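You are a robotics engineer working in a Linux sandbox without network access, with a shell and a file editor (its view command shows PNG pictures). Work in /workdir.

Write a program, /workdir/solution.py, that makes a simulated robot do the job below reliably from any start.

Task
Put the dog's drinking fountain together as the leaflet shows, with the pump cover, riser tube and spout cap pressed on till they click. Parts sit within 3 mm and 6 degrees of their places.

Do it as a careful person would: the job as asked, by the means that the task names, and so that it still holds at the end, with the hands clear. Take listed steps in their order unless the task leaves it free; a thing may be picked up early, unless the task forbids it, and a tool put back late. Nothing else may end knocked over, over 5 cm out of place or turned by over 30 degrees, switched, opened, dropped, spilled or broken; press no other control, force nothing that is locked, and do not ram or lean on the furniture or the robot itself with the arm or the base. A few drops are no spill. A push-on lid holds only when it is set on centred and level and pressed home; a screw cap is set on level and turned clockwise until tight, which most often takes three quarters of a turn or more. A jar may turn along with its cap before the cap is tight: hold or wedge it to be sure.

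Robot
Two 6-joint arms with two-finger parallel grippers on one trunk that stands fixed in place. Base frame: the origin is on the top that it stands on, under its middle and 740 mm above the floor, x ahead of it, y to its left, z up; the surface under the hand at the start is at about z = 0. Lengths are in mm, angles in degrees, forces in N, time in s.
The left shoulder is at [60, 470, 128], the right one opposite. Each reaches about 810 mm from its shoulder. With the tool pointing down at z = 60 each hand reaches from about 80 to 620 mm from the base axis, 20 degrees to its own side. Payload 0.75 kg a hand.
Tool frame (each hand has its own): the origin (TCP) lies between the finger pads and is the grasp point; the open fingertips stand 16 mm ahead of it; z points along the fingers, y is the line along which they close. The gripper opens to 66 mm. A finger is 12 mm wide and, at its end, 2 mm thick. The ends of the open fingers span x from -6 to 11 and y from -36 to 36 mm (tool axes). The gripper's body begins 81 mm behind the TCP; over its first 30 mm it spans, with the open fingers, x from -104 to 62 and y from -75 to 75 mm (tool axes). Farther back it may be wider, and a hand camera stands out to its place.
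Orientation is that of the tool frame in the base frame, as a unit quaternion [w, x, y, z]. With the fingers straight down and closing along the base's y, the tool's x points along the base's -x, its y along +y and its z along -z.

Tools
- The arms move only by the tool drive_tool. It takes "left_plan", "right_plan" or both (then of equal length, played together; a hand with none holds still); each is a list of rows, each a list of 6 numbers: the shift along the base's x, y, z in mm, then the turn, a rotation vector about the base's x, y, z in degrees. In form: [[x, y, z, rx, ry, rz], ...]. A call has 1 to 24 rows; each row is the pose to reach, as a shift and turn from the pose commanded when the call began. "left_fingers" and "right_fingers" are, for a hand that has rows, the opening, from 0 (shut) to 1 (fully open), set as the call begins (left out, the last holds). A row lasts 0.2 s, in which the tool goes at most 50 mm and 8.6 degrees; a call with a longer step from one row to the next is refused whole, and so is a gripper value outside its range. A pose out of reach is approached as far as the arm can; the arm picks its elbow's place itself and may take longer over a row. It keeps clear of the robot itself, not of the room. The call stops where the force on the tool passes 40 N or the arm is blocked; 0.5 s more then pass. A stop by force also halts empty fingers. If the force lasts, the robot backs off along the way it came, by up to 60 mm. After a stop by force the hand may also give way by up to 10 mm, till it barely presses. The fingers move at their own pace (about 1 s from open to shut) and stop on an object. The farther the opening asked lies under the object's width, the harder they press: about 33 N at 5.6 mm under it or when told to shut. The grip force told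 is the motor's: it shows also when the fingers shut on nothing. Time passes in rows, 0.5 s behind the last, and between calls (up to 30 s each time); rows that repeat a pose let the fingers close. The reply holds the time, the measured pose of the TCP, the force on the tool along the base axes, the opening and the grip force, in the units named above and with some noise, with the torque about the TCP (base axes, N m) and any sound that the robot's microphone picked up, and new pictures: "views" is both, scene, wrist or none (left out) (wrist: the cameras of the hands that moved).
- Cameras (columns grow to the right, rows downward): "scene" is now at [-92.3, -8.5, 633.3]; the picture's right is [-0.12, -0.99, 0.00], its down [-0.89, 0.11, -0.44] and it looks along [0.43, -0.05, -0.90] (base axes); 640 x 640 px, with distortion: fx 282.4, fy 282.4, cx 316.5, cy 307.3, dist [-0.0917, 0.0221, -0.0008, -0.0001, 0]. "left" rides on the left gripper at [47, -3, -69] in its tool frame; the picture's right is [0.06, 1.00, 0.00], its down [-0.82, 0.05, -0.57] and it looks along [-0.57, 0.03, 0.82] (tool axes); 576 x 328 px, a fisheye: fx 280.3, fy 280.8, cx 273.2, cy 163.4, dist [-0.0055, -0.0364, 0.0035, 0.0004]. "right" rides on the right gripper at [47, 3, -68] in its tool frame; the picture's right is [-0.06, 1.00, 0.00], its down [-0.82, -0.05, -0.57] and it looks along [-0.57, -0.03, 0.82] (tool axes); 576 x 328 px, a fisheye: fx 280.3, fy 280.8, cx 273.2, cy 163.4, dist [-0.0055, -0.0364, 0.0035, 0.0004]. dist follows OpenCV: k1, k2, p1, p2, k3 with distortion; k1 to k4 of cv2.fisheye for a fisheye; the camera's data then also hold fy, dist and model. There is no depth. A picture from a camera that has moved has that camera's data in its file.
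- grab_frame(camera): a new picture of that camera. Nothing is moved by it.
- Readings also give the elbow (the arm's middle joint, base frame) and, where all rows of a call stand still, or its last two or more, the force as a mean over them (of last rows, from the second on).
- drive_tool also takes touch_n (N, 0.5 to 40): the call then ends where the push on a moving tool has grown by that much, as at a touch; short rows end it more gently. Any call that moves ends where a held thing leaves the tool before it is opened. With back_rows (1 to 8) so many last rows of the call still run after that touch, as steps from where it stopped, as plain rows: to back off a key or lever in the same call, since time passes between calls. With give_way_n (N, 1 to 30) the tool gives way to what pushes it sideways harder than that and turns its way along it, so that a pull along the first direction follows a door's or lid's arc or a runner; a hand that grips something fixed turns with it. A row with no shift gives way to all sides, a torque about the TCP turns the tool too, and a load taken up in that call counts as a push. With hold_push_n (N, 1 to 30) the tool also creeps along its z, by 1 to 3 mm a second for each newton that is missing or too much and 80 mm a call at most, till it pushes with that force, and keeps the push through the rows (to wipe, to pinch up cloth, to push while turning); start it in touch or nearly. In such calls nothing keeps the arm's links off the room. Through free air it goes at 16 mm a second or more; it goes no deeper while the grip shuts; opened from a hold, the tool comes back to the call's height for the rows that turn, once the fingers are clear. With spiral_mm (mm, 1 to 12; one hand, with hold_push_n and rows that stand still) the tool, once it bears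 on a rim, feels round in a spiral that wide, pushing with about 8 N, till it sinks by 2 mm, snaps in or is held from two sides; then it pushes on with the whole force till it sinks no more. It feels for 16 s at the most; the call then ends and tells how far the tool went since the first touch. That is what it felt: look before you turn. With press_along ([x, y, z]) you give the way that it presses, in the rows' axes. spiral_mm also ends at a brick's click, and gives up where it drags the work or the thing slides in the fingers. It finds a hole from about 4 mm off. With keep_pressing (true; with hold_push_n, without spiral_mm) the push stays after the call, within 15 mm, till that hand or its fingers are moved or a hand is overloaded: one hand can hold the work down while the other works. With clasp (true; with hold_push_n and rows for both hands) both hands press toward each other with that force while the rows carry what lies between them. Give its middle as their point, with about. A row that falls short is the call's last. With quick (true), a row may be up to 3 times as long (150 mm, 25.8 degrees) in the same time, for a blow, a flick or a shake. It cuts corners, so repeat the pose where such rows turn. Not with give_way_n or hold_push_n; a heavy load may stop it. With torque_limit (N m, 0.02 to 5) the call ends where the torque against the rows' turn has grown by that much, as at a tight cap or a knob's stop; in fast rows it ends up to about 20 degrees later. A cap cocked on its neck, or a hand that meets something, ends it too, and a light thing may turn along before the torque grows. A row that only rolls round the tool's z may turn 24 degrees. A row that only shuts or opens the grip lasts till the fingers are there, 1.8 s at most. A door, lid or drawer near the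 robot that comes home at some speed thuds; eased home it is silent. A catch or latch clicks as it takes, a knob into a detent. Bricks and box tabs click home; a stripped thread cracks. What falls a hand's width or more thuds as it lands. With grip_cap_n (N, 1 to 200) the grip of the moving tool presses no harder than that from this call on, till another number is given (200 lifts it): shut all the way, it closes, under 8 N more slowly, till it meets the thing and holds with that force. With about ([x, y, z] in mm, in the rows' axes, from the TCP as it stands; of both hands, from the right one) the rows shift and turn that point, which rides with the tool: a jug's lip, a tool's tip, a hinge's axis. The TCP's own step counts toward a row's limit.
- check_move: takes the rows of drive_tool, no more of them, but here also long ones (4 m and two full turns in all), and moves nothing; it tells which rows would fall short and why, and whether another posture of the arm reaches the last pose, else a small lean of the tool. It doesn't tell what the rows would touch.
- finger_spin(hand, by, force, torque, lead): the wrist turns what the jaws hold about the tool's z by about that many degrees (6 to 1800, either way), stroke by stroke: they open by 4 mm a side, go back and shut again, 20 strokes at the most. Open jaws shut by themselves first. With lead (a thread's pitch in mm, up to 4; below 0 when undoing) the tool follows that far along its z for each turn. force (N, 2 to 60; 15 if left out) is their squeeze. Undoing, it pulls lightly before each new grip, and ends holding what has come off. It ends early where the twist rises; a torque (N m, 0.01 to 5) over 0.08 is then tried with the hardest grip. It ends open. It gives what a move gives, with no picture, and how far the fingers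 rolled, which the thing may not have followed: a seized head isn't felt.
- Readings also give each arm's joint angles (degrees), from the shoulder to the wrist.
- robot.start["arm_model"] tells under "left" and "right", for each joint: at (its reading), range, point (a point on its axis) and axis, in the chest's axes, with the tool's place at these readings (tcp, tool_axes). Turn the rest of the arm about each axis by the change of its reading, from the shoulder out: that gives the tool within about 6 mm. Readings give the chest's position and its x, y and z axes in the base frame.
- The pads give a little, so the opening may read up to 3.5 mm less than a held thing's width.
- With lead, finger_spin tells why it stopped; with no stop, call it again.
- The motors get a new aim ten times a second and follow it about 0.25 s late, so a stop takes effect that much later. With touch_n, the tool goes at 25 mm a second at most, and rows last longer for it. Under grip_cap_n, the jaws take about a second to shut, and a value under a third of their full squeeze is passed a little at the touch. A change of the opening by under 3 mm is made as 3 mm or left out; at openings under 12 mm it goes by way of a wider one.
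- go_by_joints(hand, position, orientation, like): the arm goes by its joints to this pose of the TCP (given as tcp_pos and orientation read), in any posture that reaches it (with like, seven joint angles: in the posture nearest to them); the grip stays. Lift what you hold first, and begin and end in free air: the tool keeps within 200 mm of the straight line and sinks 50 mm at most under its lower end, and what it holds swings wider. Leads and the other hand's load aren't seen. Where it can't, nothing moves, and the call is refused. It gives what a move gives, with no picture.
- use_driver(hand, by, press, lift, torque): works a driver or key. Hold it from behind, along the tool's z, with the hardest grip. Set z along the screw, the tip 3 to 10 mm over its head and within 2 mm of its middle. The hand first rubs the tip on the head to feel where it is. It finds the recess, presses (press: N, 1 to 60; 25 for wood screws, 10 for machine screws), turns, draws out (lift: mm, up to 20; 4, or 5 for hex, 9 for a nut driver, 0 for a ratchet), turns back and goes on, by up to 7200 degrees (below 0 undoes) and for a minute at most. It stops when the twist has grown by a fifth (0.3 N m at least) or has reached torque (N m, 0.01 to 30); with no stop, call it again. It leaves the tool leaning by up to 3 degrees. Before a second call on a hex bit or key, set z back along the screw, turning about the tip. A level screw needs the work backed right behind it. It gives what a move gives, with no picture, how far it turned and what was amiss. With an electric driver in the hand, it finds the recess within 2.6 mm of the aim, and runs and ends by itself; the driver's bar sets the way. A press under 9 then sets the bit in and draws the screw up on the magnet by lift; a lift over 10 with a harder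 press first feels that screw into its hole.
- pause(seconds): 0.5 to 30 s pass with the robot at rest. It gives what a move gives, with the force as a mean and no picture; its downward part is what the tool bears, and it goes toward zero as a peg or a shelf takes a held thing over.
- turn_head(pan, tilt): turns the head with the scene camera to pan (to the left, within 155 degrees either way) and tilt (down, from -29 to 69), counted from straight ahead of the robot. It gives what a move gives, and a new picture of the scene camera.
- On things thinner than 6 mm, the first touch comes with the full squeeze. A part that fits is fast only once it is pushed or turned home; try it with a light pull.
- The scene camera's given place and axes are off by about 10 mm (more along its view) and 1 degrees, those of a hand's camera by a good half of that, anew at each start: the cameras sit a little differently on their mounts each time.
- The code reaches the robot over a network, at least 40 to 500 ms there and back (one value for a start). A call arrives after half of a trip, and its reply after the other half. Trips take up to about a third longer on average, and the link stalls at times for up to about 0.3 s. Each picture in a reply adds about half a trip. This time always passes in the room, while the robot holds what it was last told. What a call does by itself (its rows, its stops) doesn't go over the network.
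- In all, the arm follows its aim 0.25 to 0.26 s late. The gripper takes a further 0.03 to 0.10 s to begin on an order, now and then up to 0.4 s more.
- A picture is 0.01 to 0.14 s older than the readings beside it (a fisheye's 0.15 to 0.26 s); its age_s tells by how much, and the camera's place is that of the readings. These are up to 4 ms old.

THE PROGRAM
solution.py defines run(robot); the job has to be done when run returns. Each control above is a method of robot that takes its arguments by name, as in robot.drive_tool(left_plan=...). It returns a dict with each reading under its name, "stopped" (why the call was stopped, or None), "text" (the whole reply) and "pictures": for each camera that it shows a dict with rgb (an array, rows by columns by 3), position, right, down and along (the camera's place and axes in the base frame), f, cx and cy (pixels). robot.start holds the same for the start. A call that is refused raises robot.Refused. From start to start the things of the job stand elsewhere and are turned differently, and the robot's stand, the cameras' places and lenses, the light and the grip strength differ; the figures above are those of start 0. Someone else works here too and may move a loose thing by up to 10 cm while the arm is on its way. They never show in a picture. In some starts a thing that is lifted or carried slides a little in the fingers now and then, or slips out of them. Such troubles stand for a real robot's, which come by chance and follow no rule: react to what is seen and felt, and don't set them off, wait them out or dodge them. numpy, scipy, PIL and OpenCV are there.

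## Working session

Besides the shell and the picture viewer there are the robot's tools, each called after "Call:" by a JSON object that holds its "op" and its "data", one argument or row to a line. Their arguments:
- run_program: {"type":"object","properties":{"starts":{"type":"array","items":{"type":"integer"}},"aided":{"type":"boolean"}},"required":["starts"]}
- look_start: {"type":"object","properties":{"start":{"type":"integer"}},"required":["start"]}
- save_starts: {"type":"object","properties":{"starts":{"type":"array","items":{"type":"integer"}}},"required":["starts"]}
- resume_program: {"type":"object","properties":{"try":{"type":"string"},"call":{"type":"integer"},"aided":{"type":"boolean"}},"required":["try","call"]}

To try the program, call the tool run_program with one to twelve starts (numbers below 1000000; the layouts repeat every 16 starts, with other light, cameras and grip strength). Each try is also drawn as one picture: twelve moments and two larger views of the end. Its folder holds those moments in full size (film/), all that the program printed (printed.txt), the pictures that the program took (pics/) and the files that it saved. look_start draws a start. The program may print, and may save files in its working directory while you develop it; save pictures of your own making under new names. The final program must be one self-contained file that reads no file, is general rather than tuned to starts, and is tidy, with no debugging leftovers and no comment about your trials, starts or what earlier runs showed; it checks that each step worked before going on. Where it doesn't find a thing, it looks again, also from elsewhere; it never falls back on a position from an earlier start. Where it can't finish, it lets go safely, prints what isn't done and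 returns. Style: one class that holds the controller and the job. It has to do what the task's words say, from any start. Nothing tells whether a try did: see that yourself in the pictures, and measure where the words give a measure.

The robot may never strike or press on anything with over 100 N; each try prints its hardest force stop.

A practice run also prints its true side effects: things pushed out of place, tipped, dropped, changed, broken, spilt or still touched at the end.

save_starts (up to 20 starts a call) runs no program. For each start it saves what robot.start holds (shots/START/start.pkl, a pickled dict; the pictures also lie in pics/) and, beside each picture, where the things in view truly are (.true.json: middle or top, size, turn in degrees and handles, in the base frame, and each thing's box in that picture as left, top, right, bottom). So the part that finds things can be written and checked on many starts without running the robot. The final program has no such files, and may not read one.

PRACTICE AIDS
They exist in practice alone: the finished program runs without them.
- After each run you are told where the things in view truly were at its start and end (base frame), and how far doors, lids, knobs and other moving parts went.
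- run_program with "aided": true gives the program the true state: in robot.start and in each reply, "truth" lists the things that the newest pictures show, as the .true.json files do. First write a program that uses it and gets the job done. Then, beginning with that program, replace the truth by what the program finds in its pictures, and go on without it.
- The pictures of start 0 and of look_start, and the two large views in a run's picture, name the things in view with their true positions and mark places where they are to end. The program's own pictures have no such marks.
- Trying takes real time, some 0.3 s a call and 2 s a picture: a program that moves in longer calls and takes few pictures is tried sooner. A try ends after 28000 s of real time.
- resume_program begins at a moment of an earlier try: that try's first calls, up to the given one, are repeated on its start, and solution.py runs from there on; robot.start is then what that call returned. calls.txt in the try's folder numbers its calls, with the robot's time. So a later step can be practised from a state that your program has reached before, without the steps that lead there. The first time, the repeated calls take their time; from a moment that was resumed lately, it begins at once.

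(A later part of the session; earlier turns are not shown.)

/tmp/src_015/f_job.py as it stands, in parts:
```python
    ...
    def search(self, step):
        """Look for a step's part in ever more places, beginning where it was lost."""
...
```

Call:
{"op": "run_program", "data": {
  "starts": [2002,3055,2101,4000,4101,4202,4303,4404,4505,4606],
  "aided": true
}}

```text
start 2002: the program ran to its end; ended at 1220 s after 674 calls; force stops 0; side effects: none; picture: runs/030_start2002/film.png
truly, at the start (base frame, mm): fountain basin middle [363.0, -105.0, 52.0], turned -93.0 degrees; fountain pump middle [149.0, -12.0, 22.0], turned 74.0 degrees; pump impeller middle [632.0, 94.0, 16.0], turned 170.0 degrees; foam sleeve middle [314.0, 61.0, 15.0], turned 19.0 degrees; filter tray middle [391.0, 248.0, 12.0], turned -90.0 degrees; carbon filter middle [356.0, -267.0, 9.0], turned 23.0 degrees; carbon filter middle [114.0, -194.0, 9.0], turned -95.0 degrees; steel lid middle [292.0, -467.0, 10.0], turned -121.0 degrees; pump cover middle [249.0, 264.0, 16.0], turned 151.0 degrees; riser tube middle [445.0, -267.0, 37.0], turned -103.0 degrees; spout cap middle [135.0, 122.0, 13.0], turned -64.0 degrees; leaflet middle [599.0, -182.0, 133.0], turned -86.0 degrees
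truly, at the end (base frame, mm): fountain basin middle [363.0, -105.0, 52.0], turned -93.0 degrees; filter tray middle [363.0, -105.0, 87.0], turned -133.0 degrees; carbon filter middle [401.0, -65.0, 87.0], turned 28.0 degrees; carbon filter middle [325.0, -145.0, 87.0], turned -129.0 degrees; steel lid middle [363.0, -105.0, 110.0], turned -54.0 degrees; riser tube middle [363.0, -104.0, 102.0], turned -84.0 degrees; spout cap middle [363.0, -104.0, 140.0], turned -99.0 degrees
Trouble with the steel lid: the steel lid has slid in the fingers.
Trouble with the steel lid: the steel lid slipped out of the fingers.
The fountain is put together.

start 3055: the program ran to its end; ended at 836 s after 558 calls; force stops 0; side effects: none; picture: runs/030_start3055/film.png
truly, at the start (base frame, mm): fountain basin middle [285.0, -90.0, 52.0], turned -90.0 degrees; fountain pump middle [251.0, 97.0, 22.0], turned 116.0 degrees; pump impeller middle [144.0, 213.0, 16.0], turned 12.0 degrees; foam sleeve middle [414.0, 127.0, 15.0], turned -54.0 degrees; filter tray middle [497.0, 307.0, 12.0], turned -160.0 degrees; carbon filter middle [109.0, -80.0, 9.0], turned -179.0 degrees; carbon filter middle [221.0, -267.0, 9.0], turned 72.0 degrees; steel lid middle [359.0, -491.0, 10.0], turned -157.0 degrees; pump cover middle [435.0, -94.0, 16.0], turned 145.0 degrees; riser tube middle [358.0, -229.0, 37.0], turned -79.0 degrees; spout cap middle [137.0, 91.0, 13.0], turned -34.0 degrees; leaflet middle [589.0, -102.0, 133.0], turned -94.0 degrees
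truly, at the end (base frame, mm): fountain basin middle [285.0, -90.0, 52.0], turned -90.0 degrees; filter tray middle [285.0, -90.0, 87.0], turned 155.0 degrees; carbon filter middle [334.0, -113.0, 87.0], turned 161.0 degrees; steel lid middle [285.0, -90.0, 110.0], turned -147.0 degrees; riser tube middle [285.0, -90.0, 102.0], turned -129.0 degrees; spout cap middle [285.0, -90.0, 140.0], turned -55.0 degrees
Trouble with the filter tray: the filter tray is not where it was.
The fountain is put together.

start 2101: the program ran to its end; ended at 852 s after 568 calls; force stops 0; side effects: none; picture: runs/030_start2101/film.png
truly, at the start (base frame, mm): fountain basin middle [286.0, -91.0, 52.0], turned -88.0 degrees; fountain pump middle [103.0, -64.0, 22.0], turned -104.0 degrees; pump impeller middle [133.0, 36.0, 16.0], turned 72.0 degrees; foam sleeve middle [457.0, -26.0, 15.0], turned -98.0 degrees; filter tray middle [438.0, 323.0, 12.0], turned -141.0 degrees; carbon filter middle [411.0, -387.0, 9.0], turned -26.0 degrees; carbon filter middle [277.0, -304.0, 9.0], turned -29.0 degrees; steel lid middle [340.0, -549.0, 10.0], turned 1.0 degrees; pump cover middle [287.0, 135.0, 16.0], turned -162.0 degrees; riser tube middle [371.0, -325.0, 37.0], turned -98.0 degrees; spout cap middle [66.0, 226.0, 13.0], turned -73.0 degrees; leaflet middle [605.0, -73.0, 133.0], turned -90.0 degrees
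truly, at the end (base frame, mm): fountain basin middle [286.0, -90.0, 52.0], turned -88.0 degrees; steel lid middle [287.0, -90.0, 110.0], turned 26.0 degrees; riser tube middle [286.0, -90.0, 102.0], turned -63.0 degrees; spout cap middle [286.0, -90.0, 140.0], turned -88.0 degrees
Trouble with the steel lid: the steel lid is not where it was.
The fountain is put together.

start 4000: the program ran to its end; ended at 864 s after 614 calls; force stops 0; side effects: none; picture: runs/030_start4000/film.png
truly, at the start (base frame, mm): fountain basin middle [284.0, -31.0, 52.0], turned -93.0 degrees; fountain pump middle [84.0, -21.0, 22.0], turned -89.0 degrees; pump impeller middle [110.0, 133.0, 16.0], turned 151.0 degrees; foam sleeve middle [449.0, 109.0, 15.0], turned 18.0 degrees; filter tray middle [491.0, 326.0, 12.0], turned 102.0 degrees; carbon filter middle [48.0, -130.0, 9.0], turned 98.0 degrees; carbon filter middle [450.0, -84.0, 9.0], turned -35.0 degrees; steel lid middle [286.0, -429.0, 10.0], turned 83.0 degrees; pump cover middle [358.0, -187.0, 16.0], turned -98.0 degrees; riser tube middle [421.0, -206.0, 37.0], turned -68.0 degrees; spout cap middle [111.0, 199.0, 13.0], turned 158.0 degrees; leaflet middle [606.0, -49.0, 133.0], turned -89.0 degrees
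truly, at the end (base frame, mm): fountain basin middle [284.0, -31.0, 52.0], turned -93.0 degrees; steel lid middle [284.0, -30.0, 110.0], turned 138.0 degrees; spout cap middle [284.0, -31.0, 140.0], turned 174.0 degrees
Trouble with the pump: the pump slipped out of the fingers.
The fountain is put together.

start 4101: the program ran to its end; ended at 970 s after 634 calls; force stops 0; side effects: none; picture: runs/030_start4101/film.png
truly, at the start (base frame, mm): fountain basin middle [286.0, -91.0, 52.0], turned -88.0 degrees; fountain pump middle [103.0, -64.0, 22.0], turned -104.0 degrees; pump impeller middle [133.0, 36.0, 16.0], turned 72.0 degrees; foam sleeve middle [457.0, -26.0, 15.0], turned -98.0 degrees; filter tray middle [438.0, 323.0, 12.0], turned -141.0 degrees; carbon filter middle [411.0, -387.0, 9.0], turned -26.0 degrees; carbon filter middle [277.0, -304.0, 9.0], turned -29.0 degrees; steel lid middle [340.0, -549.0, 10.0], turned 1.0 degrees; pump cover middle [287.0, 135.0, 16.0], turned -162.0 degrees; riser tube middle [371.0, -325.0, 37.0], turned -98.0 degrees; spout cap middle [66.0, 226.0, 13.0], turned -73.0 degrees; leaflet middle [605.0, -73.0, 133.0], turned -90.0 degrees
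truly, at the end (base frame, mm): fountain basin middle [367.0, -143.0, 52.0], turned -88.0 degrees; steel lid middle [367.0, -143.0, 110.0], turned 121.0 degrees; spout cap middle [367.0, -143.0, 140.0], turned -98.0 degrees
Trouble with the pump: the basin is not where it was.
The fountain is put together.

start 4202: the program ran to its end; ended at 848 s after 485 calls; force stops 0; side effects: none; picture: runs/030_start4202/film.png
truly, at the start (base frame, mm): fountain basin middle [290.0, -33.0, 52.0], turned 77.0 degrees; fountain pump middle [289.0, 164.0, 22.0], turned -4.0 degrees; pump impeller middle [470.0, -52.0, 16.0], turned 138.0 degrees; foam sleeve middle [472.0, 30.0, 15.0], turned -77.0 degrees; filter tray middle [476.0, 348.0, 12.0], turned -86.0 degrees; carbon filter middle [473.0, -144.0, 9.0], turned 165.0 degrees; carbon filter middle [335.0, -207.0, 9.0], turned -91.0 degrees; steel lid middle [290.0, -403.0, 10.0], turned 51.0 degrees; pump cover middle [142.0, 226.0, 16.0], turned 139.0 degrees; riser tube middle [434.0, -207.0, 37.0], turned -73.0 degrees; spout cap middle [406.0, 205.0, 13.0], turned 71.0 degrees; thumb nut middle [230.0, -985.0, 6.0], turned -90.0 degrees; leaflet middle [655.0, -55.0, 133.0], turned -90.0 degrees; thumb nut middle [172.0, -985.0, 6.0], turned -90.0 degrees; battery cover middle [310.0, -1040.0, 8.0], turned -92.0 degrees; drive wheel middle [395.0, -1055.0, 31.0], turned 4.0 degrees
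truly, at the end (base frame, mm): fountain basin middle [290.0, -33.0, 52.0], turned 77.0 degrees; steel lid middle [290.0, -33.0, 110.0], turned 97.0 degrees; spout cap middle [290.0, -33.0, 140.0], turned 40.0 degrees
The fountain is put together.

start 4303: the program ran to its end; ended at 2229 s after 1096 calls; force stops 0; side effects: none; picture: runs/030_start4303/film.png
truly, at the start (base frame, mm): fountain basin middle [285.0, -90.0, 52.0], turned -90.0 degrees; fountain pump middle [251.0, 97.0, 22.0], turned 116.0 degrees; pump impeller middle [144.0, 213.0, 16.0], turned 12.0 degrees; foam sleeve middle [414.0, 127.0, 15.0], turned -54.0 degrees; filter tray middle [497.0, 307.0, 12.0], turned -160.0 degrees; carbon filter middle [109.0, -80.0, 9.0], turned -179.0 degrees; carbon filter middle [221.0, -267.0, 9.0], turned 72.0 degrees; steel lid middle [359.0, -491.0, 10.0], turned -157.0 degrees; pump cover middle [435.0, -94.0, 16.0], turned 145.0 degrees; riser tube middle [358.0, -229.0, 37.0], turned -79.0 degrees; spout cap middle [137.0, 91.0, 13.0], turned -34.0 degrees; leaflet middle [589.0, -102.0, 133.0], turned -94.0 degrees
truly, at the end (base frame, mm): fountain basin middle [285.0, -90.0, 52.0], turned -90.0 degrees; fountain pump middle [285.0, -89.0, 29.0], turned 122.0 degrees; foam sleeve middle [292.0, -102.0, 69.0], turned 35.0 degrees; filter tray middle [497.0, 307.0, 12.0], turned -160.0 degrees; carbon filter middle [109.0, -80.0, 9.0], turned -179.0 degrees; carbon filter middle [221.0, -267.0, 9.0], turned 72.0 degrees; steel lid middle [359.0, -491.0, 10.0], turned -157.0 degrees; pump cover middle [285.0, -89.0, 63.0], turned 39.0 degrees; riser tube middle [358.0, -229.0, 37.0], turned -79.0 degrees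; spout cap middle [137.0, 91.0, 13.0], turned -34.0 degrees
Trouble with the foam sleeve: the foam sleeve slipped out of the fingers.
Trouble with the foam sleeve: the foam sleeve cannot be reached.
Trouble with the foam sleeve: the foam sleeve cannot be reached.
Trouble with the foam sleeve: the foam sleeve cannot be reached.
Trouble with the foam sleeve: the foam sleeve cannot be reached.
Trouble with the foam sleeve: the foam sleeve cannot be reached.
Trouble with the foam sleeve: the foam sleeve cannot be reached.
Trouble with the foam sleeve: the foam sleeve cannot be reached.
Trouble with the foam sleeve: the foam sleeve is not where it was.
Trouble with the foam sleeve: the foam sleeve does not sit in its place.
Trouble with the foam sleeve: the foam sleeve is not where it was.
Trouble with the foam sleeve: the foam sleeve does not sit in its place.
Trouble with the foam sleeve: the foam sleeve is not where it was.
Trouble with the foam sleeve: the foam sleeve cannot be reached.
Trouble with the foam sleeve: the foam sleeve cannot be reached.
Trouble with the foam sleeve: the foam sleeve cannot be reached.
Trouble with the foam sleeve: the foam sleeve cannot be reached.
Trouble with the foam sleeve: the foam sleeve cannot be reached.
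Giving up: the foam sleeve could not be fitted.
Not fitted: foam sleeve, riser tube, filter tray, carbon filter, carbon filter, steel lid, spout cap.

start 4404: the program ran to its end; ended at 848 s after 619 calls; force stops 0; side effects: none; picture: runs/030_start4404/film.png
truly, at the start (base frame, mm): fountain basin middle [266.0, -100.0, 52.0], turned -91.0 degrees; fountain pump middle [458.0, -186.0, 22.0], turned -161.0 degrees; pump impeller middle [241.0, 226.0, 16.0], turned -178.0 degrees; foam sleeve middle [402.0, 91.0, 15.0], turned -62.0 degrees; filter tray middle [440.0, 256.0, 12.0], turned -81.0 degrees; carbon filter middle [429.0, -20.0, 9.0], turned 80.0 degrees; carbon filter middle [335.0, -275.0, 9.0], turned -119.0 degrees; steel lid middle [297.0, -472.0, 10.0], turned 98.0 degrees; pump cover middle [280.0, 59.0, 16.0], turned -53.0 degrees; riser tube middle [265.0, -315.0, 37.0], turned -103.0 degrees; spout cap middle [205.0, 150.0, 13.0], turned -165.0 degrees; leaflet middle [600.0, -138.0, 133.0], turned -90.0 degrees
truly, at the end (base frame, mm): fountain basin middle [266.0, -100.0, 52.0], turned -91.0 degrees; steel lid middle [265.0, -99.0, 110.0], turned 158.0 degrees; spout cap middle [266.0, -99.0, 140.0], turned 140.0 degrees
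The fountain is put together.

start 4505: the program ran to its end; ended at 860 s after 575 calls; force stops 0; side effects: none; picture: runs/030_start4505/film.png
truly, at the start (base frame, mm): fountain basin middle [260.0, -126.0, 52.0], turned -91.0 degrees; fountain pump middle [130.0, 87.0, 22.0], turned 107.0 degrees; pump impeller middle [269.0, 28.0, 16.0], turned -54.0 degrees; foam sleeve middle [422.0, 0.0, 15.0], turned 104.0 degrees; filter tray middle [368.0, 173.0, 12.0], turned 1.0 degrees; carbon filter middle [186.0, -306.0, 9.0], turned 110.0 degrees; carbon filter middle [417.0, -156.0, 9.0], turned 11.0 degrees; steel lid middle [412.0, -468.0, 10.0], turned 162.0 degrees; pump cover middle [55.0, 172.0, 16.0], turned -111.0 degrees; riser tube middle [262.0, -265.0, 37.0], turned -67.0 degrees; spout cap middle [206.0, 204.0, 13.0], turned -149.0 degrees; leaflet middle [602.0, -85.0, 133.0], turned -89.0 degrees
truly, at the end (base frame, mm): fountain basin middle [260.0, -126.0, 52.0], turned -91.0 degrees; steel lid middle [260.0, -126.0, 110.0], turned -108.0 degrees; riser tube middle [260.0, -126.0, 102.0], turned -97.0 degrees; spout cap middle [260.0, -126.0, 140.0], turned 141.0 degrees
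The fountain is put together.

start 4606: the program ran to its end; ended at 880 s after 578 calls; force stops 0; side effects: none; picture: runs/030_start4606/film.png
truly, at the start (base frame, mm): fountain basin middle [323.0, -94.0, 52.0], turned 177.0 degrees; fountain pump middle [207.0, 71.0, 22.0], turned -108.0 degrees; pump impeller middle [149.0, -93.0, 16.0], turned -136.0 degrees; foam sleeve middle [135.0, 5.0, 15.0], turned -93.0 degrees; filter tray middle [304.0, 252.0, 12.0], turned 91.0 degrees; carbon filter middle [231.0, -265.0, 9.0], turned -53.0 degrees; carbon filter middle [80.0, -126.0, 9.0], turned -13.0 degrees; steel lid middle [310.0, -458.0, 10.0], turned -94.0 degrees; pump cover middle [14.0, 100.0, 16.0], turned 145.0 degrees; riser tube middle [310.0, -240.0, 37.0], turned -103.0 degrees; spout cap middle [62.0, 236.0, 13.0], turned 70.0 degrees; leaflet middle [557.0, -83.0, 133.0], turned -90.0 degrees
truly, at the end (base frame, mm): fountain basin middle [356.0, -1.0, 52.0], turned -160.0 degrees; steel lid middle [356.0, 0.0, 110.0], turned -45.0 degrees; spout cap middle [356.0, -1.0, 140.0], turned 105.0 degrees
Trouble with the pump: the hand does not get down to the pump.
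The fountain is put together.
```

```bash
cd /workdir; cp dev/final_A.py solution.py; sed -n '/state .* foam/,$p' runs/030_start4303/mylog.txt | cut -c1-250 | head -90
```

```text
[208] state 208 foam sleeve
[208] plan foam sleeve left tilts 15.0 15.0 yaws 315 290 roll 0.0 cost 6.06 
[225]   !! drive_tool {'stopped': 'stopped in row 2 (left hand): the held thing left the tool; the commanded pose is now the measured one', 'stopped in row 2 (left hand)': 'the held thing left the tool; the commanded pose is now the measured one'}
[226] grip [-0.9 -0.1 -1.6] 53.6
[240] aimed [-0.6 -0.  50.8] true [-1. -1. 49.  1.] Fz -1.3 true-est [-0.1 -0.6 -1.7]
[243] down [ 1.3 -0.8 43. ] true [ 1. -2. 41.  5.] Fz 9.1
[245] down [ 2.6 -1.3 42.7] true [ 2. -2. 41.  6.] Fz 10.6
[247] down [ 2.7 -1.  42.7] true [ 2. -1. 42.  3.] Fz 11.1
[250] load unseen (np.float64(0.28211009174311924), np.float64(0.2608695652173913))
[250] MISHAP the foam sleeve slipped out of the fingers
[267] inspect [288.2 -87.6   5.7] foam sleeve mid [300.9 -65.3  34.5] lean 86.91 head -61.69 true [296.5 -76.6  30.   44. ] [((3.8), 90, 120), ((3.6), 90, -45), ((3.0), 90, -60), ((2.7), 90, -30)]
[276] inspect [287.5 -87.6   5.7] foam sleeve mid [306.  -69.2  34.7] lean 90.04 head 150.51 true [296.5 -76.6  30.   44. ] [((6.1), 90, 150), ((5.3), 90, 135), ((5.1), 90, -30), ((4.8), 90, -120), ((3.7), 90, -135)]
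[282] MISHAP the foam sleeve cannot be reached
[293] inspect [319.  -76.6   5.7] foam sleeve mid [295.6 -58.3  34.9] lean 94.1 head 136.59 true [296.5 -76.6  30.   44. ] [((5.5), 90, 135), ((4.4), 90, -45), ((4.3), 90, -60), ((3.3), 90, -165), ((3.0), 90, 15)]
[302] inspect [287.5 -87.6   5.7] foam sleeve mid [301.  -64.2  34.7] lean 90.91 head 146.34 true [296.5 -76.6  30.   44. ] [((6.9), 90, 150), ((5.7), 90, -45), ((5.6), 90, 135)]
[308] MISHAP the foam sleeve cannot be reached
[319] inspect [313.5 -72.5   5.7] foam sleeve mid [288.5 -59.5  34.7] lean 91.64 head 148.55 true [296.5 -76.6  30.   44. ] [((3.5), 90, -30), ((2.8), 90, 120), ((2.5), 90, -105), ((2.4), 90, -45)]
[328] inspect [287.5 -87.6   5.7] foam sleeve mid [302.9 -62.9  34.5] lean 86.96 head 146.45 true [296.5 -76.6  30.   44. ] [((6.5), 90, 150), ((6.2), 90, -30), ((4.5), 90, 135), ((4.5), 90, 0)]
[334] MISHAP the foam sleeve cannot be reached
[345] inspect [315.4 -71.2   5.7] foam sleeve mid [308.6 -75.4  20.7] lean 0.0 head 0.0 true [296.5 -76.6  30.   44. ] [((3.4), 0, 0), ((2.5), 90, -30)]
[354] inspect [287.5 -87.6   5.7] foam sleeve mid [304.8 -63.   34.9] lean 92.45 head 141.89 true [296.5 -76.6  30.   44. ] [((8.3), 90, -45), ((6.0), 90, 165), ((5.7), 90, 150)]
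[354] MISHAP the foam sleeve cannot be reached
[367] inspect [316.6 -72.3   5.7] foam sleeve mid [310.3 -73.   34.7] lean 85.07 head -146.77 true [296.5 -76.6  30.   44. ] [((3.7), 90, 30), ((3.1), 90, 105), ((3.0), 90, -75), ((2.9), 90, 135), ((2.9), 90, -135)]
[376] inspect [287.5 -87.6   5.7] foam sleeve mid [314.1 -47.9  34.8] lean 90.73 head 122.96 true [296.5 -76.6  30.   44. ] [((3.6), 90, 120)]
[431] inspect [287.5 -87.6   5.7] foam sleeve mid [290.2 -58.1  34.7] lean 93.53 head 139.52 true [296.5 -76.6  30.   44. ] [((5.6), 90, 135), ((5.1), 90, -30), ((4.8), 90, -15), ((4.7), 90, -45), ((3.2), 90, 120)]
[442] inspect [496.4 312.2  11. ] foam sleeve NONE true [296.5 -76.6  30.   44. ] []
[452] inspect [ 364.3 -488.7    3.2] foam sleeve NONE true [296.5 -76.6  30.   44. ] []
[452] MISHAP the foam sleeve cannot be reached
[465] inspect [301.6 -67.8   5.7] foam sleeve mid [289.2 -62.6  34.9] lean 88.99 head 148.91 true [296.5 -76.6  30.   44. ] [((7.0), 90, -30), ((5.5), 90, 150), ((1.9), 90, -105), ((1.8), 0, 0)]
[473] inspect [287.5 -87.6   5.7] foam sleeve mid [296.9 -61.9  34.7] lean 92.65 head 153.41 true [296.5 -76.6  30.   44. ] [((4.8), 90, -30), ((4.8), 90, -45), ((4.5), 90, 165), ((4.2), 90, 150), ((3.6), 90, 135)]
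[478] MISHAP the foam sleeve cannot be reached
[489] inspect [302.  -70.4   5.7] foam sleeve mid [291.3 -61.8  34.7] lean 95.73 head 137.72 true [296.5 -76.6  30.   44. ] [((4.3), 90, 135), ((4.1), 90, -75), ((3.7), 90, 105), ((3.4), 90, -30), ((2.9), 90, 150)]
[497] inspect [287.5 -87.6   5.7] foam sleeve mid [294.7 -54.2  34.5] lean 88.06 head 138.54 true [296.5 -76.6  30.   44. ] [((7.3), 90, 135), ((6.6), 90, 150), ((5.9), 90, -30), ((5.8), 90, 165), ((5.3), 90, -45)]
[503] MISHAP the foam sleeve cannot be reached
[514] inspect [305.9 -64.1   5.7] foam sleeve mid [311.7 -86.7  20.8] lean 172.5 head 103.45 true [296.5 -76.6  30.   44. ] [((4.0), 180, 0), ((3.8), 90, -75), ((2.7), 90, -90)]
[523] inspect [287.5 -87.6   5.7] foam sleeve NONE true [296.5 -76.6  30.   44. ] []
[581] inspect [287.5 -87.6   5.7] foam sleeve mid [303.3 -69.6  34.7] lean 84.12 head 179.97 true [296.5 -76.6  30.   44. ] [((4.8), 90, 0), ((3.9), 90, 180), ((3.9), 90, 135), ((3.4), 90, 120), ((2.3), 90, -90)]
[591] inspect [496.4 312.2  11. ] foam sleeve NONE true [296.5 -76.6  30.   44. ] []
[601] inspect [ 364.4 -488.8    3.2] foam sleeve NONE true [296.5 -76.6  30.   44. ] []
[601] plan foam sleeve right tilts 0.0 5.0 yaws 360 120 roll 0.0 cost 38.64 relay [  96.5 -195.    29. ] lean 90
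[607] observe foam sleeve UNSEEN
[607] MISHAP the foam sleeve is not where it was
[620] inspect [318.2 -69.6   5.7] foam sleeve mid [325.9 -64.6  34.7] lean 93.93 head -166.1 true [324.5 -64.6  -5.   90. ] [((18.7), 90, 15), ((13.6), 90, -165), ((8.6), 90, 0), ((5.3), 90, 180), ((3.5), 90, 165)]
[620] plan foam sleeve right tilts 20.0 15.0 yaws 14 120 roll 0.0 cost 28.27 relay [  96.5 -195.    29. ] lean 90
[629] observe foam sleeve 0.8 [-3.2 -0.4  1.7]
[633]   !! drive_tool {'stopped': 'stopped in row 2 (right hand): the held thing left the tool; the commanded pose is now the measured one', 'stopped in row 2 (right hand)': 'the held thing left the tool; the commanded pose is now the measured one'}
[634] grip [-2.3  1.4 -2.5] 54.9
[657] inspect [  93.4 -196.1    0. ] foam sleeve mid [ 101.4 -211.5   29. ] lean 90.29 head -60.13 true [ 101.5 -209.6  -12.    90. ] [((19.3), 90, -60), ((17.2), 90, 120), ((11.0), 90, 135)]
[657] plan foam sleeve right tilts 55.0 -35.0 yaws 120 90 roll 0.0 cost 7.81 relay [  56. -240.    0.] lean 0
[674]   !! drive_tool {'stopped': 'stopped in row 2 (right hand): the held thing left the tool; the commanded pose is now the measured one', 'stopped in row 2 (right hand)': 'the held thing left the tool; the commanded pose is now the measured one'}
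[675] grip [-1.2  1.2 -0.7] 53.3
[682] load sup 0.56 chi 13.02  [ 0.1 -0.8  0.3] [-0.  -0.6]
[690] plan foam sleeve right tilts 0.0 0.0 yaws 90 60 roll 0.0 cost 0.0 
[704]   !! drive_tool {'stopped': 'stopped in row 2 (right hand): the held thing left the tool; the commanded pose is now the measured one', 'stopped in row 2 (right hand)': 'the held thing left the tool; the commanded pose is now the measured one'}
[705] grip [-0.  -1.1 -0.6] 54.9
[718] aimed [-0.8 -0.3 48.8] true [  0.   0.  47. 179.] Fz 1.9 true-est [ 0.7  0.6 -1.4]
[722] down [ 1.1  1.9 34.9] true [  3.   3.  32. 164.] Fz 10.6
[722] rests [ 1.1  1.9 34.9] true [  3.   3.  32. 164.] Fz 10.6
[726] placed foam sleeve UNSEEN col 0.2 true [  3.   3.  30. 162.]
[736] tips [-0.9  2.3 38. ] 12.3
[746] tips [-0.1  1.1 46.7] 19.0
[748] MISHAP the foam sleeve does not sit in its place
[761] inspect [287.5 -87.6   5.7] foam sleeve mid [287.1 -83.   31. ] lean 0.0 head 0.0 true [290.5 -82.7  43.  160. ] [((3.5), 0, 0), ((3.4), 90, 150), ((3.1), 0, 0)]
[770] inspect [287.5 -87.7   5.7] foam sleeve mid [291.1 -55.8  34.8] lean 86.9 head -103.08 true [290.5 -82.7  43.  160. ] [((7.1), 90, 75), ((5.6), 90, 165), ((5.1), 90, -45), ((4.9), 90, -15), ((4.2), 90, 135)]
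[776] plan foam sleeve right tilts 10.0 15.0 yaws 77 120 roll 0.0 cost 23.13 relay [  96.5 -195.    29. ] lean 90
[780] observe foam sleeve UNSEEN
[780] MISHAP the foam sleeve is not where it was
[793] inspect [294.5 -41.2   5.7] foam sleeve mid [287.3 -86.6  31. ] lean 0.0 head 0.0 true [290.5 -82.6  43.  160. ] [((1.6), 0, 0)]
[802] inspect [287.5 -87.6   5.7] foam sleeve mid [287.9 -86.5  55.5] lean 0.0 head 0.0 true [290.5 -82.6  43.  160. ] [((4.6), 90, 165), ((3.7), 90, -45), ((3.7), 0, 0), ((3.5), 90, -15), ((3.4), 90, 150)]
[808] plan foam sleeve right tilts 0.0 0.0 yaws 60 60 roll 0.0 cost 0.0 
[818] grip [-1.6  0.3 -1. ] 55.2
[819]   !! drive_tool {'stopped': 'stopped in row 4 (right hand): the held thing left the tool; the commanded pose is now the measured one', 'stopped in row 4 (right hand)': 'the held thing left the tool; the commanded pose is now the measured one'}
[820] load sup 0.44 chi 17.63  [-0.8  0.2 -1.8] [-1.2  0.2]
[823] load unseen (np.float64(0.3159090909090909), np.float64(0.782608695652174))
[826] load unseen (np.float64(0.30699774266365687), np.float64(0.7608695652173914))
[831] aimed [ 0.6 -0.4 48.6] true [  4.   3.  56. 162.] Fz 4.4 true-est [3.1 3.2 7.4]
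[833] down [ 0.2 -1.7 34.9] true [  3.   2.  43. 164.] Fz 3.5
[833] rests [ 0.2 -1.7 34.9] true [  3.   2.  43. 164.] Fz 3.5
[837] placed foam sleeve UNSEEN col 0.27 true [  5.   1.  28. 158.]
[845] tips [ 0.3  0.6 47. ] 17.1
[861] tips [3.4 0.7 8.6] 18.7
[863] MISHAP the foam sleeve does not sit in its place
[876] inspect [287.5 -87.7   5.7] foam sleeve mid [314.7 -98.   34.6] lean 85.87 head -30.15 true [300.6 -97.7  37.  131. ] [((5.8), 90, -30), ((5.4), 90, -45), ((4.7), 90, 150), ((4.7), 90, 30)]
[884] inspect [287.6 -87.7   5.7] foam sleeve mid [312.  -97.4  34.6] lean 80.26 head 154.73 true [300.6 -97.7  37.  131. ] [((6.6), 90, -45), ((5.8), 90, 120), ((4.9), 90, 135), ((4.5), 90, 150), ((4.3), 90, -30)]
[890] plan foam sleeve right tilts 5.0 0.0 yaws -30 90 roll 0.0 cost 23.0 relay [  40. -271.   29.] lean 90
[895] observe foam sleeve UNSEEN
[895] MISHAP the foam sleeve is not where it was
[909] inspect [301.8 -90.4   5.7] foam sleeve mid [ 284.6 -113.7   34.7] lean 90.21 head 17.17 true [294.6 -99.7  35.  134. ] [((3.8), 90, 15), ((3.7), 90, 90), ((3.5), 90, 135), ((3.5), 90, -105), ((3.3), 90, 75)]
[917] inspect [287.6 -87.7   5.7] foam sleeve mid [308.8 -92.4  34.6] lean 91.99 head -30.62 true [294.6 -99.7  35.  134. ] [((3.7), 90, -30), ((3.6), 90, 105), ((3.5), 180, 0), ((2.3), 90, -165), ((2.0), 0, 0)]
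[975] inspect [287.6 -87.7   5.7] foam sleeve mid [ 299.2 -109.2   34.8] lean 92.85 head -119.63 true [294.6 -99.7  35.  134. ] [((4.2), 90, 60), ((4.1), 90, -90), ((3.8), 90, -120), ((3.6), 90, 15), ((3.5), 90, -105)]
```

```bash
cd /workdir && sed -n '1,/state .* impeller/p' runs/030_start4606/mylog.txt | cut -c1-250; echo; sed -n '/state .* steel lid/,$p' runs/030_start2002/mylog.txt | cut -c1-250 | head -40
```

```text
[29] state 29 pump
[29] plan pump right tilts 0.0 0.0 yaws 75 55 roll 0.0 cost 0.0 
[36] observe pump 0.5 [-4.2  2.8  0.7]
[36] MISHAP the hand does not get down to the pump
[42] observe basin UNSEEN
[45] trace [35. 90.  0.] 11.49 3.99
[48] plan pump left tilts 5.0 5.0 yaws 310 305 roll 0.0 cost 0.91 
[59] grip [-0.3 -0.7  0.8] 38.9
[75] aimed [-0.4 -0.2 13.1] true [ 0.   0.  11.3  1. ] Fz 4.0 true-est [ 0.3 -0.3 -2.1]
[81] down [-0.4  0.1  2.2] true [0.  0.  0.3 0. ] Fz 8.8
[81] rests [-0.4  0.1  2.2] true [0.  0.  0.3 0. ] Fz 8.8
[85] placed pump [-1.   1.1  1.1] lean 1.5 sup 0.77 col 0.71 true [0.  0.  0.3 0. ]
[85] state 85 impeller

[532] state 532 steel lid
[532] plan steel lid right tilts 0.0 0.0 yaws 0 50 roll 0.0 cost 0.0 
[546] grip [-0.8 -0.3 -1.3] 41.5
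[553] load sup 0.74 chi 2.06 SLID [-0.3 -0.  -7.1] [-0.1  0.1]
[553] MISHAP the steel lid has slid in the fingers
[554] load sup 0.76 chi 2.06 SLID [-0.3 -0.  -7.1] [-0.1  0.1]
[566] load sup 0.71 chi 2.12 SLID [-0.3  0.  -7.1] [-0.2  0.2]
[571]   !! drive_tool {'stopped': 'stopped in row 18 (right hand): the held thing left the tool; the commanded pose is now the measured one', 'stopped in row 18 (right hand)': 'the held thing left the tool; the commanded pose is now the measured one'
[571] MISHAP the steel lid slipped out of the fingers
[584] inspect [ 180.8 -202.2    0. ] steel lid mid [ 178.5 -243.5   10.2] lean 0.0 head 0.0 true [ 179.5 -242.7   -0.     0. ] [((33.7), 0, 0)]
[584] plan steel lid right tilts 0.0 0.0 yaws 60 50 roll 0.0 cost 0.0 
[596] grip [-1.2  0.6 -0.1] 40.9
[609] aimed [ 0.5  0.  38.9] true [ 1.   1.  37.7  0. ] Fz 1.3 true-est [ 1.   1.3 -1.8]
[622] down [-0.7  0.3  0.9] true [ 1.   1.  -0.3  0. ] Fz 8.7
[622] rests [-0.7  0.3  0.9] true [ 1.   1.  -0.3  0. ] Fz 8.7
[626] placed steel lid [-0.5  0.3  0.9] lean 0.45 sup 0.83 col 1.0 true [ 0.   1.  -0.3  0. ]
[626] state 626 spout cap
[626] plan spout cap right tilts 10.0 10.0 yaws 85 50 roll 0.0 cost 1.67 
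[645] grip [-1.1 -0.7  2.3] 36.6
[656] aimed [ 0.2 -0.2 14.4] true [ 1.  0. 14.  1.] Fz 4.0 true-est [ 1.   0.6 -0.3]
[664] down [0.2 0.  1.4] true [1. 0. 1. 1.] Fz 7.6
[665] press 8.0 [-0.7 -0.9 -0.1] [-0. -0. -0.] [7.6, 8.3, 12.8]
[666] press 12.0 [-1.6 -1.7  0.1] [-0.1  0.3  0. ] [-2.0, -1.5, 13.1]
[667]   !! drive_tool {'heard': 'snap'}
[667] press 16.0 [-0.8 -0.6 -1.2] [-0.2  0.4 -0.1] [-4.6, -6.6, 16.3]
[668] rests [-0.1 -0.2  0.4] true [1. 0. 0. 0.] Fz 5.7
[672] placed spout cap [-1.  -0.2  1.2] lean 0.98 sup 0.77 col 0.89 true [0. 1. 0. 0.]
[674] cpu 68.94 time 1219.3
```

```bash
cd /workdir && python3 - <<'EOF'
import glob,re
for f in sorted(glob.glob('runs/0[123]*/mylog.txt')):
    if f[5:8]<'014': continue
    t=open(f).read()
    m=re.search(r'(state \d+ foam|plan foam)(.*?)(state \d+ riser|$)',t,re.S)
    if not m: continue
    out=[]
    for l in m.group(2).split('\n'):
        if (g:=re.search(r'plan foam sleeve (\w)\w+ tilts \S+ (\S+)',l)): out.append(f'|{g[1]}{float(g[2]):.0f}')
        if (g:=re.search(r'\] grip \[.*\] ([\d.]+)',l)): out.append('op'+g[1])
        if (g:=re.search(r'aimed \[.*?\] true \[(.*?)\]',l)): out.append('aim('+','.join(x.rstrip('.') for x in g[1].split())+')')
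        if (g:=re.search(r'down \[(.*?)\] true \[(.*?)\] Fz (\S+)',l)): out.append(f"down {g[1].split()[2]}("+','.join(x.rstrip('.') for x in g[2].split())+f")F{g[3]}")
        if (g:=re.search(r'placed .* true \[(.*?)\]',l)): out.append('PL('+','.join(x.rstrip('.') for x in g[1].split()[2:])+')')
        if 'MISHAP' in l: out.append('M')
    print(f[5:18],' '.join(out)[:230])
EOF
```

```text
014_start33/m |l10 op54.2 aim(0,0,50,0) down 34.3(0,0,32,5)F2.8 PL(0,0)
014_start38/m |l15 op54.2 |r0 op56.0 aim(0,1,48,0) down 35.4(0,0,34,1)F4.2 PL(0,0)
014_start40/m |l10 op55.4 aim(0,0,51,0) down 34.4(-1,-1,35,4)F7.9 PL(0,0)
015_start37/m |r10 op54.3 aim(0,0,53,1) down 34.2(-1,0,35,5)F6.0 PL(0,0)
015_start43/m |l0 op54.7 aim(0,1,46,2) down 33.6(-1,1,34,4)F5.3 PL(0,0)
015_start45/m |l10 op54.5 aim(0,1,49,0) down 32.8(0,1,32,3)F-0.4 PL(0,0)
015_start48/m |l0 op54.7 aim(-1,0,51,1) down 32.6(-1,0,33,4)F6.3 PL(0,0)
016_start51/m |l10 op55.6 aim(1,0,52,0) down 34.(0,0,31,7)F2.7 PL(0,0)
016_start55/m |r5 op55.5 aim(0,1,52,1) down 35.8(1,1,35,2)F4.1 PL(0,0)
017_start65/m |l10 op54.6 aim(0,0,51,0) down 34.5(-2,1,36,4)F-0.7 PL(0,0)
017_start70/m |l10 op54.6 |r0 op54.6 aim(0,0,48,0) down 35.2(-2,1,37,9)F11.7 PL(0,0)
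017_start72/m |l10 op54.4 aim(1,-1,50,0) down 35.1(-1,0,34,3)F4.5 PL(0,0)
017_start73/m |r10 op54.7 aim(-1,0,49,1) down 35.5(-1,0,38,4)F6.6 PL(0,0)
017_start74/m |l10 op54.7 aim(1,0,49,1) down 35.2(-1,0,36,4)F3.9 PL(0,0) PL(0,0)
017_start76/m |l0 op54.0 |r0 op55.6 aim(-1,0,47,1) down 35.7(1,2,31,9)F6.7 PL(0,0)
017_start78/m |r0 op54.6 aim(0,0,50,1) down 32.7(-1,0,36,5)F4.2 PL(0,0)
017_start79/m |l15 M |l15 op56.7 aim(0,-1,48,0) down 38.(0,-2,31,10)F10.7 PL(30,8) M |r0 op54.9 M |r0 M |r15 M M |r10 M M |r10 M |r5 M |r-15 M |r-5 M M M M M |r-5 M |r-5 M M M
019_start82/m |l10 op54.1 |r0 op54.4 aim(1,1,50,0) down 33.5(-1,1,34,8)F6.6 PL(0,0)
019_start83/m |l10 op54.6 aim(0,1,46,2) down 39.6(1,-1,39,0)F3.4 PL(0,0)
019_start84/m |l0 op55.7 |r0 op56.0 aim(0,2,40,5) down 37.4(1,2,28,7)F15.1 PL(0,0)
019_start85/m |r5 op54.9 aim(0,-1,50,1) down 35.4(-2,-2,31,13)F6.4 PL(30,12) PL(0,0)
019_start87/m |r5 op55.0 aim(0,1,52,0) down 35.6(1,2,32,11)F7.0 PL(30,9) PL(0,0)
019_start91/m |l5 op54.7 aim(0,0,51,1) down 35.7(0,0,36,5)F5.0 PL(0,0)
019_start93/m |l10 op54.2 aim(0,0,50,0) down 35.3(0,1,38,0)F4.1 PL(0,0)
019_start96/m |l0 op54.9 aim(0,0,49,0) down 35.3(1,-1,32,7)F5.2 PL(0,0)
021_start2004 |l0 op54.8 |r0 op54.6 aim(-1,0,51,0) down 34.7(-1,1,34,4)F4.9 PL(0,0)
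021_start2101 |r10 M |r10 op56.7 M |r10 op54.0 aim(0,0,48,0) down 37.(1,2,37,11)F4.2 PL(31,13) PL(0,0)
021_start2203 |l5 op55.2 aim(1,1,49,0) down 34.9(0,1,36,1)F3.0 PL(0,0)
021_start2307 |l10 op54.6 aim(0,-1,48,0) down 35.7(0,0,36,3)F2.9 PL(0,0)
021_start2409 |r10 op56.6 M |r10 op55.5 aim(0,-1,53,0) down 35.8(0,-1,36,5)F4.6 PL(0,0)
021_start2512 |l0 op54.7 aim(0,0,50,0) down 34.7(0,0,34,5)F4.0 PL(0,0)
021_start2618 |l10 op54.2 aim(0,0,51,0) down 34.5(-2,0,35,5)F2.5 PL(0,0)
021_start2721 |l10 op54.3 aim(1,-1,49,1) down 34.2(0,1,44,1)F3.4 PL(30,15) PL(0,0)
021_start2830 |r0 op54.4 aim(0,0,48,0) down 35.2(0,0,37,1)F5.0 PL(0,0)
021_start2941 |l10 op53.0 aim(1,0,45,0) down 34.7(1,-1,29,6)F3.7 PL(0,0)
021_start3055 |l15 op56.6 M |l15 op55.7 M |l15 op56.6 M |l15 op54.1 aim(0,-1,49,1) down 35.9(0,-1,41,5)F11.6 PL(0,0)
022_start3055 op55.0 aim(0,-1,47,2) down 35.7(0,-2,34,9)F10.6 PL(31,8) PL(0,0)
023_start2101 M |r10 op52.9 M |r10 op52.9 M |r-50 op54.8 M |r10 op54.0 aim(1,0,49,0) down 34.7(0,1,38,1)F4.2 PL(0,0) PL(0,0)
024_start2101 M |r10
025_start2101 M |r10 op52.7 aim(-1,0,49,1) down 33.8(0,1,35,3)F7.7 PL(0,0) PL(0,0)
026_start3055 op54.1 M |l15 op51.8 M |l15 op52.5 aim(1,0,52,1) down 45.9(0,-2,44,7)F-3.0 aim(0,0,49,1) down 35.2(0,1,45,1)F8.3 PL(30,11) PL(0,0)
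027_start2409 op54.0 aim(1,1,50,0) down 33.9(0,-1,29,5)F5.1 PL(0,0)
028_start3055 
029_start3055 
030_start2002 |l10 op54.9 |r0 op54.9 aim(0,0,48,1) down 34.4(0,1,45,1)F5.8 PL(0,0)
030_start2101 |r10 op54.8 aim(0,-1,49,0) down 34.9(0,0,37,1)F4.8 PL(0,0)
030_start3055 |l15 op54.1 aim(0,0,47,0) down 34.3(0,0,34,4)F0.4 PL(0,0) PL(0,0)
030_start4000 |l0 op54.9 aim(-1,1,52,1) down 32.8(-1,1,32,1)F4.5 PL(0,0)
030_start4101 |l25 op55.0 |r0 op55.0 aim(1,1,50,0) down 33.7(0,0,34,4)F2.0 PL(0,0)
030_start4202 |l10 op55.2 aim(0,-1,48,1) down 33.5(0,-1,33,2)F2.7 PL(0,0)
030_start4303 |l15 op53.6 aim(-1,-1,49,1) down 43.(1,-2,41,5)F9.1 down 42.7(2,-2,41,6)F10.6 down 42.7(2,-1,42,3)F11.1 M M M M M M M M |r5 M |r15 op54.9 |r-35 op53.3 |r0 op54.9 aim(0,0,47,179) down 34.9(3,3,32,164)F10.6 PL(30,162) M |r15 M |r0 o
030_start4404 |l0 op54.7 |r0 op55.2 aim(-2,0,49,0) down 35.7(0,0,37,1)F3.5 PL(0,0) PL(0,0)
030_start4505 |r10 op54.7 aim(-1,0,47,0) down 34.5(-1,-1,36,1)F4.9 PL(0,0)
030_start4606 |l5 op53.5 aim(1,0,51,0) down 44.(1,-1,44,1)F7.7 down 34.9(1,-1,45,1)F5.7 PL(0,0)
```

```bash
cd /workdir; md5sum solution.py dev/final_A.py; ls; wc -l src/*; ls runs | tail -15
```

```text
0c96c0f801822006c0eacb64f8803b67  solution.py
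0c96c0f801822006c0eacb64f8803b67  dev/final_A.py
dev
pics
runs
shots
solution.py
src
start0
   107 src/a_kit.py
   158 src/b_kin.py
   314 src/c_vision.py
   460 src/d_map.py
   409 src/e_motion.py
   461 src/f_job.py
   110 src/z_dev.py
  2019 total
025_start2101
026_start3055
027_start2409
028_start3055
029_start3055
030_start2002
030_start2101
030_start3055
030_start4000
030_start4101
030_start4202
030_start4303
030_start4404
030_start4505
030_start4606
```

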